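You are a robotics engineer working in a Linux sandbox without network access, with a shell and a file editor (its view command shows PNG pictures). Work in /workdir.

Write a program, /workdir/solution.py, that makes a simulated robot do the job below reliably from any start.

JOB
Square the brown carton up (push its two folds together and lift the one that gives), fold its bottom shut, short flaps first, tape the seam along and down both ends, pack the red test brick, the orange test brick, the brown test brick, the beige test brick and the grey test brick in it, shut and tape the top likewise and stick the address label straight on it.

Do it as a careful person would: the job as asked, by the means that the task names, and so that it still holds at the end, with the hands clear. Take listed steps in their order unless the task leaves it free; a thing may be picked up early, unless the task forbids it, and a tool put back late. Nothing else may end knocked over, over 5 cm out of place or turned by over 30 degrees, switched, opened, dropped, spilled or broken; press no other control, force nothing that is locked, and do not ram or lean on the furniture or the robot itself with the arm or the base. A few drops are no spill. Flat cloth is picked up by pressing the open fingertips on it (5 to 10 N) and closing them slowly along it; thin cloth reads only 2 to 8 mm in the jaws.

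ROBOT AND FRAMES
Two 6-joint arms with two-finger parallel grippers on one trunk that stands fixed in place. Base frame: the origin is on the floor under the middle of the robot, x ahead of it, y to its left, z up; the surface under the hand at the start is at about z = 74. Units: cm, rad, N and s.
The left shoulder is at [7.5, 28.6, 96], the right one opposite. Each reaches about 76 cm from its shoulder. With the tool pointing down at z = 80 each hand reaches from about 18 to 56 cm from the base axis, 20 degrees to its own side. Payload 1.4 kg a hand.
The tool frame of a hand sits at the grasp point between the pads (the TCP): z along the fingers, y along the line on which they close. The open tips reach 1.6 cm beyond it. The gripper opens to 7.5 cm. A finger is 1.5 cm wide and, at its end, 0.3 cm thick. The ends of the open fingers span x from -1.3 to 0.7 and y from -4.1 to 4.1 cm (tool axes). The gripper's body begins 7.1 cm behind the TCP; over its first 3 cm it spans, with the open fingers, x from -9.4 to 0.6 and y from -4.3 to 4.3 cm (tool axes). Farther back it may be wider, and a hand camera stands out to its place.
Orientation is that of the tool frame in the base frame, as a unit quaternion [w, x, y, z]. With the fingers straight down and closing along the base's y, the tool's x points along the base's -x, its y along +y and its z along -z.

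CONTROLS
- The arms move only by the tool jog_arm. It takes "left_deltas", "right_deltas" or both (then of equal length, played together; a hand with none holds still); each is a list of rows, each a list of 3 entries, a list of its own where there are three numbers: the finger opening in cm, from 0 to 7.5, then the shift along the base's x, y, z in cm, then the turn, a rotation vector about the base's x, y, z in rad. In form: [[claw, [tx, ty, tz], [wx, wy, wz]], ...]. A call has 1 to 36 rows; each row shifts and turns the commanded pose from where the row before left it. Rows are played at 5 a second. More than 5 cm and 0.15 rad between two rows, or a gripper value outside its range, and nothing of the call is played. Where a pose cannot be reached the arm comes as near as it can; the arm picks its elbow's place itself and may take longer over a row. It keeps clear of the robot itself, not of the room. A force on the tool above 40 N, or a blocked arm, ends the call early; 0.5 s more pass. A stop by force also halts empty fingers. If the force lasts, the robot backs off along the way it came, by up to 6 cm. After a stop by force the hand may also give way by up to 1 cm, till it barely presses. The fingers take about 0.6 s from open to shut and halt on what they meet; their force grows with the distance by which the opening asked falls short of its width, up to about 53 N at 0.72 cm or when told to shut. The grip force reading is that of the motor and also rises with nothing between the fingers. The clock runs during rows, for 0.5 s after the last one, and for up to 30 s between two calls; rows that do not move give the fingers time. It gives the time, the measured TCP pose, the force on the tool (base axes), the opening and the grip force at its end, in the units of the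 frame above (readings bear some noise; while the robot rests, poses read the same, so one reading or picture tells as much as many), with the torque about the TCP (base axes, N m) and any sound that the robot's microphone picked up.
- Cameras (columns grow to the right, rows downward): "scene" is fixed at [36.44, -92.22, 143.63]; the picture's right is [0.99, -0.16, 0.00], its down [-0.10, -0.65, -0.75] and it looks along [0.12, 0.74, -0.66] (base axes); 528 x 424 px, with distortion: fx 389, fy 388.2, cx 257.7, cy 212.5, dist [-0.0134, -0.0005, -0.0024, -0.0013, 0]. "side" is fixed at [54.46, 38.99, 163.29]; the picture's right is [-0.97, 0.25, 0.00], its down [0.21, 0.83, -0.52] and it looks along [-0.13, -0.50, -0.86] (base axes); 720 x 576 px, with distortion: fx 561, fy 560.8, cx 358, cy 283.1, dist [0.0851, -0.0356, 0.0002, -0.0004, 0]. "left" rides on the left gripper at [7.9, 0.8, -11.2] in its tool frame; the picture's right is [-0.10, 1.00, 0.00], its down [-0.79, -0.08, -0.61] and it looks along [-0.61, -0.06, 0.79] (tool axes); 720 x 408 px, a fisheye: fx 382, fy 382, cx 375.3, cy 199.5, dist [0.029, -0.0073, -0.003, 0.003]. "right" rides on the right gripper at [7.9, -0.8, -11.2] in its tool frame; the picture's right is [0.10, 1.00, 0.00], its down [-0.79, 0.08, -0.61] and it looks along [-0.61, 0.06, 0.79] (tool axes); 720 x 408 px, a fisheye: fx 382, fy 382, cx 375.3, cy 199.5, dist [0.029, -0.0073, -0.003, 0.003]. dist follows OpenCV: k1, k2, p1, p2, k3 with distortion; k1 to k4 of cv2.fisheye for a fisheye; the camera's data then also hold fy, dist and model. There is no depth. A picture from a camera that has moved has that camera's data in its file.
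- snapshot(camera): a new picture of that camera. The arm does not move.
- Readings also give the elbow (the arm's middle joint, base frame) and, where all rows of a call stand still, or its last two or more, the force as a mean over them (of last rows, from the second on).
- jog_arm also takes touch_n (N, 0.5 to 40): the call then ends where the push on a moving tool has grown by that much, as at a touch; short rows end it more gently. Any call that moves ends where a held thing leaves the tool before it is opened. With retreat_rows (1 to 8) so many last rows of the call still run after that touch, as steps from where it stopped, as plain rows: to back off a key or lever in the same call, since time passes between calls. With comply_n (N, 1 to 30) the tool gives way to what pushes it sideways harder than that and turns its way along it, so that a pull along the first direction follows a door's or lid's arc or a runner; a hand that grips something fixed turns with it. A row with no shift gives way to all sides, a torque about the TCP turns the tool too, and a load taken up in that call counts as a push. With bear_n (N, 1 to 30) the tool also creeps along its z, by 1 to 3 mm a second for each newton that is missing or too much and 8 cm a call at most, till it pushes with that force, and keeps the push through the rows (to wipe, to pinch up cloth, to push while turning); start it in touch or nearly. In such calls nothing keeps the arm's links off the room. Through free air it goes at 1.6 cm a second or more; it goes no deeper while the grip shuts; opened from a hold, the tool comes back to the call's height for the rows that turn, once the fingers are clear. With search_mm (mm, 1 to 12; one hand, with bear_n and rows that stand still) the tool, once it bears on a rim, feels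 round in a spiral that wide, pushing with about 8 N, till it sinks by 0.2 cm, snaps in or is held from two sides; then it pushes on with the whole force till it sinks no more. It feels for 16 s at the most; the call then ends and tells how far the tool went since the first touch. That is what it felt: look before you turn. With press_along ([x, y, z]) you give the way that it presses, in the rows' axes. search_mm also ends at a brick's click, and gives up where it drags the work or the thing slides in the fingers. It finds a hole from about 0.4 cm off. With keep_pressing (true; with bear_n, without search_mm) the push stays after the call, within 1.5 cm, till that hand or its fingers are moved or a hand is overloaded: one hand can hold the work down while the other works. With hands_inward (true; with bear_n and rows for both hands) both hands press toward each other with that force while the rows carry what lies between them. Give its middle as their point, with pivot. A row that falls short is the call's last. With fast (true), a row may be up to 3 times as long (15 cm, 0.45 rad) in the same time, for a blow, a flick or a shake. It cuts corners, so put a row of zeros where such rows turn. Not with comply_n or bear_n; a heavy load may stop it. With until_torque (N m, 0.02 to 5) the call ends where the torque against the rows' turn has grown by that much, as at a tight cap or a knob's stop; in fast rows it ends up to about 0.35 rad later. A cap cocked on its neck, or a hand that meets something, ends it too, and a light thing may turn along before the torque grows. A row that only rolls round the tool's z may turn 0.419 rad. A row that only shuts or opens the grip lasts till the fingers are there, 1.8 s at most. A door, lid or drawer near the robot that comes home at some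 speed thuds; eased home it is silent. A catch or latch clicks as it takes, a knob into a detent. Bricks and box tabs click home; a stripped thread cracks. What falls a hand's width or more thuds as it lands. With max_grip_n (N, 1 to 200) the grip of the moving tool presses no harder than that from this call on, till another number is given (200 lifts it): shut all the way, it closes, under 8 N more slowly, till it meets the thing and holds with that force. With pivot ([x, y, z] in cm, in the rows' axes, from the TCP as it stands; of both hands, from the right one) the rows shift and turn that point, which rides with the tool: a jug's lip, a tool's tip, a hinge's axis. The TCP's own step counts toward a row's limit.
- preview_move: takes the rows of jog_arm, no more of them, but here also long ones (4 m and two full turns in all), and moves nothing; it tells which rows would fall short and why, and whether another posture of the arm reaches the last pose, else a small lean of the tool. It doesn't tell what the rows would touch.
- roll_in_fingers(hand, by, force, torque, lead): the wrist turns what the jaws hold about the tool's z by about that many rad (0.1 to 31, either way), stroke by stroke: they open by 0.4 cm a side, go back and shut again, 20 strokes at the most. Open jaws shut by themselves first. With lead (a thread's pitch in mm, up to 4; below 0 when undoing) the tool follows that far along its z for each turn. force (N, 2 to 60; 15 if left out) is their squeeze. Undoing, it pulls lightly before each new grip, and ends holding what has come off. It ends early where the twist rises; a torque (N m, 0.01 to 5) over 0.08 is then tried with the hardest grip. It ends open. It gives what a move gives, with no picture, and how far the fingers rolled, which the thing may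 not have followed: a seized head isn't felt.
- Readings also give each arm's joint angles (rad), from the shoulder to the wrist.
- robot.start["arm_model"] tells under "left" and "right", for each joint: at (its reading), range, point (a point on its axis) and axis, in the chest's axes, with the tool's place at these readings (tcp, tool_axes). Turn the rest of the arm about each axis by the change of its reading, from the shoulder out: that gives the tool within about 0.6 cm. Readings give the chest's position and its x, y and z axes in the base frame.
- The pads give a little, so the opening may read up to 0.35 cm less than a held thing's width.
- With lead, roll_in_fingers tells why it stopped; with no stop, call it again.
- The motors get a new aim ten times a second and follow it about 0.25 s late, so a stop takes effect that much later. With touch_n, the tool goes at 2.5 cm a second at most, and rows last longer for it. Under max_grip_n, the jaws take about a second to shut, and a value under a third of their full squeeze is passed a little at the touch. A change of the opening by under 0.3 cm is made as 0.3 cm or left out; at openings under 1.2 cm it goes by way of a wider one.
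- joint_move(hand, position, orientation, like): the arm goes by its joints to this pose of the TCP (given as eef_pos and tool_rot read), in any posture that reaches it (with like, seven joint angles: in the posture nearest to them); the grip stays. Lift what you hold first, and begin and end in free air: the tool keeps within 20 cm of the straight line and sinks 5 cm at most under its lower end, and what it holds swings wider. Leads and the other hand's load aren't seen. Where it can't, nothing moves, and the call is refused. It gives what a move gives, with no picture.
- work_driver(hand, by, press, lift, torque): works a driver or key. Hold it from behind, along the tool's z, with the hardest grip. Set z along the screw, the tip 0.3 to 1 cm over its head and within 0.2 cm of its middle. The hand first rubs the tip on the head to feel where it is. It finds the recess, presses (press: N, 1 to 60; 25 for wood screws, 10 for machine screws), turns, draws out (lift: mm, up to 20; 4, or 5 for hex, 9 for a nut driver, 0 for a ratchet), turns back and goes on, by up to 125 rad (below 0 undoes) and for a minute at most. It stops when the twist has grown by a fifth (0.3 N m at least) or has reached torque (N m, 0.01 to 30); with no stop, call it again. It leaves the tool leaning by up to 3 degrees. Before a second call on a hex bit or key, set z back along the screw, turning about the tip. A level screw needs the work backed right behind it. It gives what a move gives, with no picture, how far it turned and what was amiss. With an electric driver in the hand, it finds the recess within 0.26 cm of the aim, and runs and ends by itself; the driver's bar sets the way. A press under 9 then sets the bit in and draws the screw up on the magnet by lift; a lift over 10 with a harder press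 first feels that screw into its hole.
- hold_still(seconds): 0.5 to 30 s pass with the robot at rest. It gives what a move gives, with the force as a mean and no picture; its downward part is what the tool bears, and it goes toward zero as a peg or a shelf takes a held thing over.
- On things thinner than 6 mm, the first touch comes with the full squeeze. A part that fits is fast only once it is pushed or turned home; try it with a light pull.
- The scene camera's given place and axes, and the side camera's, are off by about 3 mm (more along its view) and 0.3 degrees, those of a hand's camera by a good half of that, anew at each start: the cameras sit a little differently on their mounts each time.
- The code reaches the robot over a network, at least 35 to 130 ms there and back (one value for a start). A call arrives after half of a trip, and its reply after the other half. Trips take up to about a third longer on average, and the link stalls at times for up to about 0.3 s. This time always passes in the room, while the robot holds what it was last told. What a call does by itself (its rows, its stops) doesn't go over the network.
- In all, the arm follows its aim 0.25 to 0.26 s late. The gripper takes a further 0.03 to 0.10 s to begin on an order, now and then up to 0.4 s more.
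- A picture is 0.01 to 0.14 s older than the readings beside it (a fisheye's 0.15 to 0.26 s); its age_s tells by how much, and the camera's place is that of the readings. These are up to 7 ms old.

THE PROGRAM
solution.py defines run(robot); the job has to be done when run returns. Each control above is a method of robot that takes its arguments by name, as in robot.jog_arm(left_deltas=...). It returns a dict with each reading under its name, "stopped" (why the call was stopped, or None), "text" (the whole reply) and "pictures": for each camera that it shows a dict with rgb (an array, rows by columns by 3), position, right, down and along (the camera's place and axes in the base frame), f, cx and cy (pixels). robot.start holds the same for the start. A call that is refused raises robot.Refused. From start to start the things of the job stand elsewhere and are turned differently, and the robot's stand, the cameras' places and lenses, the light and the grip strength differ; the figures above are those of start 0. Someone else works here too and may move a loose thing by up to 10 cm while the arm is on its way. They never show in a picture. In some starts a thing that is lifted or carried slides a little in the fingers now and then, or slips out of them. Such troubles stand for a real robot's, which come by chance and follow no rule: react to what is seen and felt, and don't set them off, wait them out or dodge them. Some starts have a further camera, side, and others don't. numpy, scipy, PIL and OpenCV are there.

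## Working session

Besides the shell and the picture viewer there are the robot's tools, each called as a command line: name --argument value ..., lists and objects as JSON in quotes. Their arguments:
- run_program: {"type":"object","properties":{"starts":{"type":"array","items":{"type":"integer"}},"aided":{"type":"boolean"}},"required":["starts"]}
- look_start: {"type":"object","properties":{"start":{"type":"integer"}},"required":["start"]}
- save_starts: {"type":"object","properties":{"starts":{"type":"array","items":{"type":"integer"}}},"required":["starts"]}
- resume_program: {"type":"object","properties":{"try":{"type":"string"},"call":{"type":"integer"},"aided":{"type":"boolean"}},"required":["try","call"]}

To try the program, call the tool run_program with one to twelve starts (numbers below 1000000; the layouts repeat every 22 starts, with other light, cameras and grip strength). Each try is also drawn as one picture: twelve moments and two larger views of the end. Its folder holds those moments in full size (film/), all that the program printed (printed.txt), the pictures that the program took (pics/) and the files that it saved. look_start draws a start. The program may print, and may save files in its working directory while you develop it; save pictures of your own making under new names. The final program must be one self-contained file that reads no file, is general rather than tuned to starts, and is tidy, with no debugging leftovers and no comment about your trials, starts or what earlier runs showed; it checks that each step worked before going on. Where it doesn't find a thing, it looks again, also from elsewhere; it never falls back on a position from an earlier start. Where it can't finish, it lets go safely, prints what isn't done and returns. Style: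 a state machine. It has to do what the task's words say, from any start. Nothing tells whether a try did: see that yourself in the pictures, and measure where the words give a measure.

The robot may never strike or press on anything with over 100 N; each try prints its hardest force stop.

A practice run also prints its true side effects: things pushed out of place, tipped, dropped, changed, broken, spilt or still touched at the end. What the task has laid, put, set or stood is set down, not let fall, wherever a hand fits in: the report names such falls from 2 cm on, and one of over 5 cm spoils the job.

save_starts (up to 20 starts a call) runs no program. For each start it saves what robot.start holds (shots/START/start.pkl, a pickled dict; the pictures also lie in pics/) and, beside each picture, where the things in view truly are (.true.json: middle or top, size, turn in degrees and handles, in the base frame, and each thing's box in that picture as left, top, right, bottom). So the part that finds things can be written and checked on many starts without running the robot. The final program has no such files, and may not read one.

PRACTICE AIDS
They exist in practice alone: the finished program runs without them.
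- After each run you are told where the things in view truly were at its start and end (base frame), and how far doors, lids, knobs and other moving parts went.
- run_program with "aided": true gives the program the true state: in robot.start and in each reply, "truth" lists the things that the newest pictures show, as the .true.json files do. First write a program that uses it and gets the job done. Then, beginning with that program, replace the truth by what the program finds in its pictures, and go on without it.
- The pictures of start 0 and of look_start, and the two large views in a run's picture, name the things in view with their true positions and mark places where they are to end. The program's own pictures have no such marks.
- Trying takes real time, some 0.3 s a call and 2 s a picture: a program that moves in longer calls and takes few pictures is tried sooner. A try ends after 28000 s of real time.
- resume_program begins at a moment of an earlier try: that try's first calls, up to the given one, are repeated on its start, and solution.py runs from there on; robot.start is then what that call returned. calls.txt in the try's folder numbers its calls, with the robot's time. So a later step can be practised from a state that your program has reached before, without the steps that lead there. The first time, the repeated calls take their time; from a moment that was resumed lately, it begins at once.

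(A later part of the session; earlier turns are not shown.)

```bash
cd /workdir && ls src dev && wc -l src/* && cat dev/x && cat src/h_flaps.py
```

```text
dev:
cam.py
coll.py
common.py
crop.py
dry.py
harness.py
ident.py
kin.py
l
layouts.py
lib.py
o
ol
sheet.py
vis.py
x

src:
a_base.py
b_rig.py
c_clear.py
c_shapes.py
d_eyes.py
e_job.py
f_gun.py
g_square.py
h_flaps.py
i_tape.py
j_pack.py
k_label.py
z_job.py
   203 src/a_base.py
   145 src/b_rig.py
    65 src/c_clear.py
   163 src/c_shapes.py
   337 src/d_eyes.py
   144 src/e_job.py
    79 src/f_gun.py
   217 src/g_square.py
   230 src/h_flaps.py
   148 src/i_tape.py
   220 src/j_pack.py
   124 src/k_label.py
   129 src/z_job.py
  2204 total
#!/bin/bash
# usage: dev/x [try call]... < experiment source
cd /workdir; mkdir -p exps; n=$(ls exps | wc -l); cat > exps/e$n.py
R="["; while [ -n "$1" ]; do R="$R(\"$1\", $2), "; shift 2; done; R="$R]"
(cat src/a_base.py src/b_rig.py $(ls src/[c-z]_*.py) dev/harness.py $(ls dev/common.py 2>/dev/null) exps/e$n.py; echo; echo "RESUME = $R") > solution.py; python3 -m py_compile solution.py && echo built e$n


CREASE = 45


def on_flap(out, angle, radius, lift=0.0):
    """A point over a flap's outer face and that face's normal, in the carton's frame.

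    out is the way that the flap's wall faces; angle is 0 for an open flap and 90 for a shut one."""
    hinge = LONG * out if out[0] else SHORT * out - 0.4 * Z
    fold = turn(np.cross(out, Z), angle)
    return hinge + fold @ (radius * Z + lift * out), fold @ out


class Folding(Squaring):
    """Folding the upper flaps of the standing carton."""

    @property
    def box(self):
        return rim(self.upright, self.carton.numbers)

    def at(self, hand, R, point, force=(0, 0, 0)):
        """The command that holds the fingertips at a point of the carton, pushing with a force."""
        return ARMS[hand].lean(self.box * tip(R, point), self.box.R @ vec(*force))

    def bearing(self, force):
        """The command with which the left hand bears on the carton with a force, or with as much of it as the soft arm
        allows: an arm that trails its command by more than 9 cm counts as blocked."""
        commands = (ARMS["left"].lean(self.rest, self.box.R @ vec(*force) * share) for share in 0.97 ** np.arange(70))
        return next((command for command in commands if command.gap(self.rig.pose("left"))[0] < 8.5), self.rest)

    def bear_down(self, pose, push):
        """Presses the left fingertips down at a pose, from the height at which they are read to be."""
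        self.rest = pose.shifted((self.rig.pose("left")(TIP) - pose(TIP)) * Z)
        return self.rig.move(left=self.bearing((0, 0, -push)), speed=1, rest=2)

    def ready(self, claws, hover):
        """Takes the hands to their poses by the standing carton, hover(), and follows it if it is seen to stand elsewhere."""
        for _ in range(3):
            before, poses = self.box, hover()
            for hand, pose in poses.items():
                self.travel(hand, pose, claws[hand])
            self.rig.settle(**poses)
            if not self.look(self.carton, "scene", *poses, count=60, unfold=False):
                break
            distance, angle = before.gap(self.box)
            if distance < 2 and angle < 7:
                return
        raise Setback("the carton was not where it had been", "seek_carton")

    def astray(self, distance=4.5, angle=11):
        """Whether the carton stands too far from the work place."""
        return np.greater(on_table(self.carton.numbers).gap(on_table(self.work_place)), (distance, angle)).any()

    def poke(self, hand, side, angle, push=0.0, lift=0.5):
        """The closed fingertips on the short flap at the left (side 1) or the right (side -1)."""
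        point, normal = on_flap(side * Y, angle, 6.5, lift)
        if hand == "left":
            R = heading(-88, 24, -X)
        elif side < 0:
            R = plumb(np.interp(angle, [0, 90, 148], [32, 18, 10]), np.interp(angle, [0, 90, 148], [5, -16, -20]))
        else:
            R = plumb(np.interp(angle, [40, 90, 148], [25, 18, 10]), np.interp(angle, [40, 90, 148], [-18, -5, 8]))
        return self.at(hand, R, point, -push * normal)

    def by_right_flap(self, angle, radius=5.0, down=0.0):
        """The right hand with the right short flap between its fingers."""
        R = turn(-X, angle) @ turn(Y, -25) @ frame(-Z, -X)
        pose = self.at("right", R, on_flap(-Y, angle, radius)[0], (0, 0, -down))
        return pose.turned(turn(Z, self.carton.numbers[3] - 90), self.box(-SHORT * Y))

    def draw_to_work_place(self):
        """Pinches the right short flap and slides the carton by it. Gives that flap's angle."""
        rig, angle = self.rig, min(self.carton.numbers[7], CREASE)
        self.ready({"left": OPEN, "right": 5}, lambda: {"left": VIEW_CARTON["left"], "right": self.by_right_flap(angle, 11)})
        rig.move(right=[self.by_right_flap(angle, radius) for radius in (10, 5)], speed=1.2)
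        rig.grip("right", 0)
        self.note("pinched %.2f" % rig.width("right"))
        if rig.width("right") < 0.12:
            raise Setback("the short flap is not in the fingers", "seek_carton")
        self.carton.numbers[:4] = *self.work_place, 90
        rig.move(right=self.by_right_flap(angle, down=0.3), speed=1, spin=3)
        return angle

    def shift_carton(self):
        """Brings the open carton back to the work place."""
        angle = self.draw_to_work_place()
        self.rig.grip("right", 4)
        self.rig.move(right=self.by_right_flap(angle, 11), speed=2)
        self.inspect()
        return self.broken_off

    def crease_flaps(self):
        """The open tube shears away from a push. So the right hand bends its short flap in while pinching it, which
        wedges the walls square; then the left hand bends the other one as far."""
        rig, at_right, at_left = self.rig, self.draw_to_work_place(), min(self.carton.numbers[5], CREASE)
        rig.move(right=[self.by_right_flap(angle, down=1.5) for angle in np.linspace(at_right, CREASE + 3, 5)], speed=1, spin=4, rest=2)
        self.note("rolled")
        self.travel("left", self.poke("left", 1, at_left, lift=4.5), 0)
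        rig.move(left=[self.poke("left", 1, angle, 3.5) for angle in np.linspace(at_left, CREASE, 4)], speed=1, rest=4)
        self.note("creased")
        rig.move(left=self.poke("left", 1, 24, lift=4), right=[self.by_right_flap(angle, down=0.5) for angle in (34, 24)], speed=1.2, spin=4)
        rig.grip("right", 4)
        rig.move(right=self.by_right_flap(24, 11), speed=2)
        self.carton.numbers[[5, 7]] = 24

    def short_flaps(self):
        """Folds both short flaps in together, then each in turn far past shut, so that they stay down."""
        rig, deepest = self.rig, 136 if self.upright else 147
        _, at_left, _, at_right = np.minimum(self.carton.numbers[4:], 40)
        self.ready({"left": 0, "right": 0}, lambda: {"right": self.poke("right", -1, at_right, lift=4), "left": self.poke("left", 1, at_left, lift=4)})
        if self.astray() and self.visits["shift_carton"] < 4:
            raise Setback("the carton has been moved", "shift_carton")
        sweep = [(a, f) for a, f in ((-10, 0), (0, 0), (15, 3), (30, 4), (50, 4), (70, 4), (88, 3)) if a > min(at_left, at_right) - 8]
        rig.move(left=[self.poke("left", 1, a, f) for a, f in sweep], right=[self.poke("right", -1, a, f) for a, f in sweep], speed=1)
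        self.note("both")
        rig.move(right=[self.poke("right", -1, a, 4) for a in (110, 125, deepest)], speed=1)
        rig.wait(8)
        self.note("right over")
        rig.move(right=[self.poke("right", -1, a) for a in (120, 90, 65)], left=[self.poke("left", 1, a) for a in (70, 45, 25)], speed=1.5)
        back = self.at("left", heading(-88, 14, -X), (0, LENGTH / 2 + 0.5, -3))
        rig.move(left=[self.poke("left", 1, 0, lift=4), back.shifted(2 * self.box.R[:, 1]), back])
        rig.move(right=[self.poke("right", 1, 40, lift=5), self.poke("right", 1, 40)])
        rig.move(right=[self.poke("right", 1, a, 4) for a in (65, 90, 110, 125, deepest)], speed=1)
        rig.wait(8)
        self.note("left over")
        rig.move(right=[self.poke("right", 1, a) for a in (120, 90, 65)], speed=1.5)
        rig.move(right=rig.aim["right"].shifted(9 * Z), left=back.shifted(6 * self.box.R[:, 1] + 5 * Z))
        self.carton.numbers[[5, 7]] = self.carton.expected[[5, 7]] = 82
        self.inspect()
        if self.carton.numbers[[5, 7]].min() < 45:
            raise Setback("the short flaps do not stay down")

    def on_near(self, across, height, dip, force=(0, 0, 0)):
        return self.at("right", heading(12, dip), (across, -3, height), force)

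    def on_far(self, angle, roll, opening=0.0, radius=7.0, force=(0, 0, 0), along=8.0, dip=20):
        """The left hand with its far finger on the far flap, rolled with it by so much."""
        rolled = turn(-Y, roll)
        point = on_flap(X, angle, radius, 0.17)[0] + along * Y - rolled @ X * max(opening, 0.35) / 2
        return self.at("left", rolled @ heading(-90, dip), point, force)

    def on_seam(self):
        """The left fingertips astride the seam near its left end, as steep as reach allows, since the arm is stiffer so."""
        poses = [self.box * tip(heading(-90, dip), (0, 8.5, 0)) for dip in (56, 52, 48, 42)]
        return next((pose for pose in poses if ARMS["left"].margin(pose) > 12), poses[-1])

    def over_short_flaps(self, height, push=0.0):
        """The right hand across both short flaps: its fingertips on the left one and the corner of its body on the right one."""
        return self.at("right", plumb(5, 45), (-3.4, 6, height), (0, 0, -push))

    def roll_far_flap(self, *angles, lead=0, rest=2):
        self.rig.move(left=[self.on_far(a, a + lead, force=(0, 0, -1)) for a in angles], speed=1, spin=5, rest=rest)

    def pinch_far_flap(self, angle):
        """Takes the far flap in the left hand, and by it draws the carton to the work place if need be."""
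        rig = self.rig
        self.ready({"left": OPEN, "right": 0}, lambda: {"right": self.on_near(-13, 8, 45), "left": self.on_far(angle, angle, along=16)})
        rig.move(left=self.on_far(angle, angle), speed=1.5)
        rig.move(left=self.on_far(angle, angle, force=(0, 0, -1)), claws={"left": 0}, rest=3)
        self.note("pinched %.2f" % rig.width("left"))
        if not 0.12 < rig.width("left") < 0.8:
            raise Setback("the far flap is not in the fingers", "seek_carton")
        if self.astray(3.5, 9) and self.tries < 3:
            self.travel("right", VIEW_CARTON["right"])
            self.carton.numbers[:3] = self.work_place
            rig.move(left=self.on_far(angle, angle), speed=0.7, spin=2, rest=3)
            rig.grip("left", OPEN)
            raise Setback("the carton had to be drawn back to the work place", "seek_carton")

    def start_far_flap(self):
        """Short flaps that stand a little high jam the long ones. They are held down till the far flap is over them."""
        rig = self.rig
        self.travel("right", self.over_short_flaps(11))
        rig.move(right=[self.over_short_flaps(2.5)], speed=1.5, rest=0)
        rig.move(right=[self.over_short_flaps(-0.8), self.over_short_flaps(-0.8, 5)], speed=0.8, rest=2)
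        self.note("bridged", ["left"])
        self.roll_far_flap(20, 40, 52, lead=6)
        self.note("started w%.2f" % rig.width("left"))
        rig.move(right=self.over_short_flaps(11), speed=2)
        if rig.width("left") > 0.8:
            raise Setback("the far flap does not give", "seek_carton")

    def fold_near_flap(self, far, firm):
        """The right fingertips push the near flap shut, against the left hand's pinch, and stay on it."""
        rig = self.rig
        self.travel("right", self.on_near(-12, 7.3, 45))
        self.roll_far_flap(far)
        held = rig.pose("left").inv() * self.box
        for steps in (((-9, 7.3, 45, 2, 0), (-5.5, 6.5, 45, 6, 2), (-3, 4, 50, 4, 5)), ((-3, 0.3, 55, 0, 8),)):
            rig.move(right=[self.on_near(across, height, dip, (ahead * firm, 0, -down)) for across, height, dip, ahead, down in steps],
                     left=[self.on_far(far, far, force=(-ahead * firm, 0, -1)) for *_, ahead, _ in steps], speed=1, rest=2)
            pinch = (self.box * held.inv())(TIP)
            box = self.box.turned(turn(Z, wrap(yaw_of(rig.pose("left") * held) - yaw_of(self.box))), pinch)
            self.carton.numbers[:3] = *(box.p + rig.pose("left")(TIP) - pinch)[:2], yaw_of(box)
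            self.note("follow %s tip %s" % (self.carton.numbers[:3].round(1), self.box.inv()(rig.pose("right")(TIP)).round(1)))
            if self.box.inv()(rig.pose("right")(TIP))[0] < -7:
                raise Setback("the near flap does not give", "seek_carton")

    def fold_far_flap(self, far):
        """Creases the far flap, then pushes it shut with one finger of the opened left hand, which so holds both flaps."""
        rig = self.rig
        self.roll_far_flap(*(a for a in (20, 40, 60, 72) if a > far), lead=6, rest=15)
        self.note("far 72")
        self.roll_far_flap(58, 45, rest=1)
        rig.play({"left": [(self.on_far(45, roll, w, 7.5, (-1, 0, -1)), w) for roll, w in zip(np.linspace(45, 0, 10), np.linspace(1.5, 6, 10))]})
        self.note("opened")
        for angle, dip, force, w in ((45, 24, 0, 6), (60, 30, 4, 5), (75, 36, 5, 4), (90, 42, 6, 4)):
            normal = on_flap(X, angle, 0)[1]
            rig.move(left=self.on_far(angle, 0, w, 7, -force * normal, 6, dip).shifted(0.6 * Z), claws={"left": w}, speed=1)
        for pose in (self.box * tip(heading(-90, 42), (0, 6, 0)), self.on_seam(), self.on_seam()):
            self.bear_down(pose, 10)
        self.holding = True
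        self.note("pressed")

    def long_flaps(self):
        rig, (far, near) = self.rig, np.minimum(self.carton.numbers[[4, 6]], 55)
        self.pinch_far_flap(far)
        if far < 25 and (self.upright or self.tries):
            self.start_far_flap()
            far = 48
        far = far if far > 25 else 0
        self.fold_near_flap(far, near < 25)
        self.fold_far_flap(far)
        rig.move(right=[self.on_near(-5, 6, 50), self.on_near(-10, 10, 50).shifted(-8 * Y)])
        self.carton.numbers[3:] = self.carton.expected[3:] = 90
        self.travel("right", VIEW_CARTON["right"], OPEN)
        seen = self.look(self.carton, "scene", *HANDS, count=60, unfold=False) and self.carton.sure(60, 0.7)
        if not seen or self.carton.numbers[[4, 6]].min() < 75:
            raise Setback("the long flaps are not shut", "seek_carton")
```

```bash
cd /workdir && cat src/z_job.py && cat src/e_job.py && cat tmp/t41.py
```

```text
class Job(Labelling):
    """The state machine. A state that works out leads to the one that it returns, or else to the next in NEXT."""

    NEXT = {"survey": "clear_gun", "clear_gun": "slide_carton", "slide_carton": "open_carton", "open_carton": "square",
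            "square": "stand_up", "stand_up": "stage_gun", "stage_gun": "crease_flaps", "crease_flaps": "short_flaps",
            "short_flaps": "long_flaps", "long_flaps": "tape", "tape": "stow_gun", "lay_over": "stand_upright",
            "stand_upright": "pack", "set_brick": "pack", "put_brick": "pack", "fetch_label": "stick_label",
            "stick_label": "rub_label", "rub_label": "return_gun", "return_gun": "done"}
    MOST_FAILURES = 7

    def back_off(self):
        """Takes the load off the hands and draws empty ones back from whatever they are at."""
        rig = self.rig
        for hand in HANDS:
            pose = rig.pose(hand)
            if self.loads[hand] or (self.holding and hand == "left"):
                continue
            if rig.aim[hand].gap(pose)[0] > 1.5 or clearance(self.balls(hand, pose), self.surroundings()) < 2:
                rig.move(**{hand: pose}, speed=2, claws={hand: max(rig.claw[hand], 2.5)})
                rig.move(**{hand: (pose * Pose(-4 * Z)).shifted(3 * Z)}, speed=1.5)

    def look_round(self, **views):
        """Pictures from all cameras, with the hands named a little farther from their poses at each new attempt."""
        for hand, pose in views.items():
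            self.travel(hand, pose.shifted(vec(-2, 0, 1.5) * (self.tries % 4)), None if self.loads[hand] else OPEN)
        self.rig.wait(0.5)
        return self.eyes.shoot(*self.eyes.errors)

    def seek_gun(self):
        """Looks for the gun all over its side of the table, then goes back to the step that needed it."""
        found = self.find_gun(self.look_round(right=VIEWS[0][1].shifted(vec(3, -4, 2))), 180)
        if not found:
            raise Setback("the tape gun was not found")
        self.gun = found
        return self.broken_off

    def seek_bricks(self):
        """Looks for the bricks that are not yet packed on the table, and for those that are not there in the carton."""
        shots = self.look_round(left=VIEWS[self.tries % 2][0], right=Pose((40, -22, 104), plumb(25, 10)))
        shots += self.look_round(left=VIEWS[2][0], right=VIEW_CARTON["right"])
        self.bricks = {}
        self.find_bricks(shots)
        for colour in set(BRICK_COLOURS) - {*self.bricks, *self.packed}:
            fallen = Thing(partial(brick_shape, colour), (*self.carton.numbers[:2], 0))
            if not self.eyes.best([fallen], shots, 9, 90, 1.0, self.carton.parts()).sure(20, 0.4):
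                raise Setback(f"the {colour} brick was not found")
            self.packed[colour] = self.packing_grips()[0][-1]
        return "pack"

    def seek_label(self):
        """Looks for the label on its feeder, and else on the carton."""
        shots = self.look_round(left=VIEW_CARTON["left"].shifted(12 * Y), right=VIEW_CARTON["right"])
        found = self.find_label(shots)
        if found:
            self.label = found
            return "fetch_label"
        if self.eyes.best([Thing(stuck_label, self.carton.numbers[:3] + (0, 0, 90))], shots, 10, 30).sure(40):
            return "return_gun"
        raise Setback("the label was not found")

    def seek_carton(self):
        """Finds where the carton is and which way up, and picks the step that goes on from there."""
        was, here = self.broken_off, self.carton.numbers[:3]
        self.holding = False
        self.back_off()
        self.stow_gun()
        shots = self.look_round(**VIEW_CARTON)
        if was in ("slide_carton", "open_carton", "square", "stand_up"):
            guesses = {state: Thing(tube_shape, (*here, angle), (20,), hinges=[3])
                       for state, angle in (("slide_carton", 2), ("square", 40), ("stand_up", 85))}
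            guesses.update({"stage_gun": standing(False, here, SPREAD)} if was == "stand_up" else {})
        elif was in ("lay_over", "stand_upright"):
            guesses = {"lay_over": standing(False, here, SHUT), "stand_upright": Thing(lying_shape, (*here, 90), (1,)),
                       "pack": standing(True, here, SPREAD)}
        else:
            guesses = {was: standing(self.upright, here, self.carton.numbers[4:])}
        found = [state for state, thing in guesses.items() if self.eyes.refind(thing, shots, 100, wide=15)]
        if not found:
            raise Setback("the carton was not found")
        state = max(found, key=lambda state: guesses[state].matched ** 2 / guesses[state].seen)
        self.carton, self.upright = guesses[state], self.upright or state == "pack"
        if self.carton.shape is tube_shape:
            angle = self.carton.numbers[3]
            return "slide_carton" if angle < 8 else "square" if angle < 74 else "stand_up"
        return "long_flaps" if state == "tape" and self.carton.numbers[[4, 6]].min() < 72 else state

    def work(self, state="survey"):
        """Runs the states till the job is done or one of them has failed too often. Gives the last state."""
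        while state != "done" and self.failures[state] < self.MOST_FAILURES:
            self.visits[state] += 1
            self.note("== %s t%.0f" % (state, self.rig.last["time"]), plain=True)
            self.tries = self.failures[state]
            try:
                state = getattr(self, state)() or self.NEXT[state]
            except Setback as setback:
                print(f"{state}: {setback}")
                self.failures[state] += 1
                if not state.startswith(("seek", "shift")):
                    self.broken_off = state
                state = setback.state or state
                with suppress(Setback):
                    self.back_off()
            if self.note("next", state=state): return state
        return state

    def leave(self):
        """Sets down what the hands still hold and takes them clear of everything."""
        self.holding = False
        with suppress(Setback):
            self.back_off()
        with suppress(Setback):
            if self.gun_grip:
                self.lay_gun(self.gun.numbers)
        for hand in HANDS:
            with suppress(Setback):
                if self.loads[hand] and self.rig.width(hand) > 2.8:
                    self.errand = self.errand[0], hand, self.bricks[self.errand[0]].numbers
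                    self.set_brick()
                self.travel(hand, REST[hand], None if self.loads[hand] else OPEN)

    def report(self, state):
        steps = {"squaring the carton up": self.visits["stage_gun"], "shutting and taping the bottom": self.seams > 0,
                 **{f"packing the {colour} brick": colour in self.packed for colour in BRICK_COLOURS},
                 "shutting and taping the top": self.seams > 1, "sticking the label on": self.visits["return_gun"],
                 "putting the tape gun back": state == "done" or self.gun_home is None}
        left = [step for step, done in steps.items() if not done]
        print(f"Gave up at {state}. Not done: {', '.join(left)}." if left else "The carton is packed, taped and labelled.")


def other(hand):
    return HANDS[hand == "left"]


def body_points(parts):
    """Spheres of no size along the edges of a thing's parts."""
    points = np.vstack([pose(prism.points[::2]) for pose, prism in parts])
    return np.c_[points, np.zeros(len(points))]


VIEWS = (  # poses of the left and the right hand from which their cameras cover the table
    (Pose((33, 24, 100), heading(-5, 72)), Pose((33, -52, 100), heading(-15, 75))),
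    (Pose((42, 28, 98), frame((0.2, -0.2, -1), Y)), Pose((44, -28, 98), frame((0.25, 0, -1), Y))),
    (Pose((42, 6, 98), frame((0.3, 0, -1), (-0.5, -1, 0))), Pose((38, -44, 97), heading(55, 62))),
    (Pose((40, 10, 97), heading(-72, 52)), Pose((28, -36, 97), heading(10, 52))),
)


REST = {"left": Pose((34, 20, 108), heading(-40, 40)), "right": Pose((28, -52, 108), heading(10, 40))}
ROOM = [Block(Pose((55, -20, TABLE - 5)), (66, 200, 10)), Block(Pose((83, 0, 90)), (20, 80, 40))]  # the table, the instruction card


class Bench:
    """What is known about the things on the table, and the ways of finding them."""

    def __init__(self, robot):
        self.robot, self.rig = robot, Rig(robot)
        self.eyes = Eyes(robot, self.rig)
        self.carton = self.gun = self.label = self.gun_grip = self.gun_home = self.work_place = None
        self.label_grip = self.label_along = self.brick_grip = self.errand = None
        self.bricks, self.packed = {}, {}  # the bricks on the table, and the rows of those in the carton
        self.upright = self.holding = False  # whether the carton's top is up, and whether the left hand holds its flaps shut
        self.seams = 0
        self.visits, self.failures, self.tries, self.broken_off = Counter(), Counter(), 0, None
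        self.loads = {hand: [] for hand in HANDS}  # the parts of what each hand holds, in its own frame

    def find_bricks(self, shots):
        for colour in BRICK_COLOURS:
            if colour not in self.bricks and colour not in self.packed:
                spots = self.eyes.spots(colour, shots, (22, 78, -25, 52), TABLE + 2.5, 4, 3)
                guesses = [Thing(partial(brick_shape, colour), (*spot, 0)) for spot in spots]
                found = self.eyes.best(guesses, shots, 3, 90, 0.75, self.carton.parts())
                if found and found.sure(20 * math.sqrt(len(shots))):
                    self.bricks[colour] = found

    def find_gun(self, shots, spin=60):
        spots = self.eyes.spots("plastic", shots, (28, 85, -92, -20), TABLE + 5.5, 5, 3)
        found = self.eyes.best([Thing(gun_shape, (*spot, 15)) for spot in spots], shots, 2.25, spin, 0.75, self.carton.parts())
        return found if found and found.sure(40) else None

    def find_label(self, shots):
        spots = self.eyes.spots("white", shots, (46, 76, -15, 35), TABLE + LABEL_HEIGHT, 6, 4)
        found = self.eyes.best([Thing(label_shape, (*spot, 0)) for spot in spots], shots, 3, 50, 0.75)
        return found if found and found.sure(60, 0.7) else None

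    def survey(self):
        """Looks at the table from several sides, finds everything and calibrates the arms on it."""
        rig, eyes = self.rig, self.eyes
        shots = [eyes.develop(name, picture) for name, picture in rig.last.get("pictures", {}).items() if name in eyes.errors]
        self.bricks = {}
        for left, right in VIEWS:
            lower = -2.0 * self.tries * Z
            rig.glide(left=left.shifted(lower), right=right.shifted(lower))
            rig.wait(0.5)
            shots += eyes.shoot("scene", *HANDS)
        fixed = [shot for shot in shots if shot.name not in HANDS]
        self.carton = eyes.best([Thing(flat_shape, (45, -17, 10))], fixed[-2:], 21, 32, 1.5)
        if not self.carton.sure(60):
            raise Setback("the carton was not found")
        self.find_bricks(fixed[:4])
        self.gun = self.find_gun(fixed[-2:])
        if not eyes.calibrate([t for t in (self.carton, self.gun, *self.bricks.values()) if t], shots):
            raise Setback("the hands' cameras could not be matched with the table")
        self.bricks = {colour: thing for colour, thing in self.bricks.items() if thing.sure(150, 0.65)}
        self.find_bricks(shots)
        self.gun = self.gun if self.gun and self.gun.sure(150) else self.find_gun(shots)
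        self.label = self.find_label(shots)
        if not self.gun or not self.label or len(self.bricks) < len(BRICK_COLOURS):
            raise Setback("not everything was found")

    def obstacles(self, *but):
        """Blocks for the bricks on the table and the label feeder."""
        blocks = [Block(on_table(t.numbers, BRICK[2] / 2), BRICK) for colour, t in self.bricks.items() if colour not in but]
        return blocks + [Block(on_table(self.label.numbers, FEEDER[2] / 2) * Pose(2.6 * X), FEEDER)]

    def surroundings(self):
        """Blocks for all that a hand has to keep clear of."""
        gun = [] if self.gun_grip else blocks_of(self.gun.parts()[:2] + self.gun.parts()[3:])
        return ROOM + self.obstacles() + gun + blocks_of(self.carton.parts())

    def balls(self, hand, pose, claw=None):
        """Spheres that fill an arm and what it holds."""
        balls = arm_balls(hand, pose, self.rig.claw[hand] if claw is None else claw)
        if self.loads[hand]:
            balls = np.vstack([balls, body_points([(pose * place, prism) for place, prism in self.loads[hand]])])
        return balls

    def travel(self, hand, goal, claw=None):
        """Takes a hand to a pose by the plainest route that keeps clear of the things and of the other arm."""
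        rig, blocks, start = self.rig, self.surroundings(), self.rig.aim[hand]
        claw = rig.claw[hand] if claw is None else claw
        others = self.balls(other(hand), rig.aim[other(hand)])

        @lru_cache(maxsize=None)
        def room(a, b):
            poses = ARMS[hand].swing(a, b)
            sweep = [self.balls(hand, pose, claw) for pose in poses]
            return min(clearance(np.vstack(sweep), blocks), min(apart(balls, others) for balls in sweep[::-2]) - 2, ease(hand, *poses[::-2]) / 5 + 1)

        leaving, arriving = ([[], [end.shifted(6 * Z)], [end.shifted(13 * Z)], [(end * Pose(-7 * Z)).shifted(4 * Z)]] for end in (start, goal))
        routes = [a + via + b + [goal] for via in ([], [REST[hand]]) for a in leaving for b in arriving]
        enough, best = min(2.5, room(goal, goal) - 0.2), (-np.inf, None)
        for route in sorted(routes, key=len):
            gap = min(room(a, b) for a, b in zip([start] + route, route))
            if gap > best[0] + 0.2:
                best = (gap, route)
            if gap >= enough:
                break
        self.note("travel %s %.1f via %d" % (hand, best[0], len(best[1]) - 1), quiet=best[0] >= 1.5)
        if not rig.glide(claws={hand: claw}, **{hand: best[1]}) and rig.aim[hand].gap(ARMS[hand].nearest(goal))[0] > 2:
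            raise Setback(f"the {hand} arm did not get through")

    def look(self, thing, *cameras, count=40, **options):
        """Fits a thing to new pictures from the cameras named, and if they don't show it, from all cameras."""
        shots = self.eyes.shoot(*cameras)
        if self.eyes.refind(thing, shots, count, **options):
            return True
        shots += self.eyes.shoot(*(name for name in self.eyes.errors if name not in cameras))
        return self.eyes.refind(thing, shots, count, **options)

    def approach(self, hand, thing, hover, claw, cameras=None, **options):
        """Takes a hand to its pose by a thing, hover(), and follows the thing if it is seen to lie elsewhere."""
        for _ in range(4):
            pose = hover()
            self.travel(hand, pose, claw)
            self.rig.settle(**{hand: pose})
            if not self.look(thing, *(cameras or [hand]), **options):
                return False
            distance, angle = pose.gap(hover())
            if distance < 1.5 and angle < 8:
                return True
        return False
exec(open('/workdir/dev/vis.py').read())
class E:
    def shoot(s,*a): return [0]
    def fit(s,t,*a,**k): pass
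    def refind(s,*a,**k): return True
for s,u in ((4,0),(5,0),(4,1),(5,1),(0,1),(12,1),(16,1)):
    j,r=dry_standing(s,u); j.eyes=E(); r.width=lambda h:0.27; j.carton.numbers[3]=90; j.carton.numbers[4:]=0; j.short_flaps(); j.long_flaps(); j.give_way=lambda s:0; j.roller_place=lambda: vec(0,-END,1); j.note('end'); 
    j.bear_down=lambda pose,push:(setattr(j,'rest',pose),r.move(left=j.bearing((0,0,-push))))
    j.rest=j.box * tip(heading(-90, 42), (0, 6, 0))
    j.tape(); j.stow_gun()
    if not u: j.lay_over() if not r.__dict__.update(pose=lambda h:r.aim[h].shifted(j.box.R[:,1]*(3.3 if h=='left' else -3.3))) else 0; j.stand_upright()
    print(s,u,'|'.join(r.out))
```

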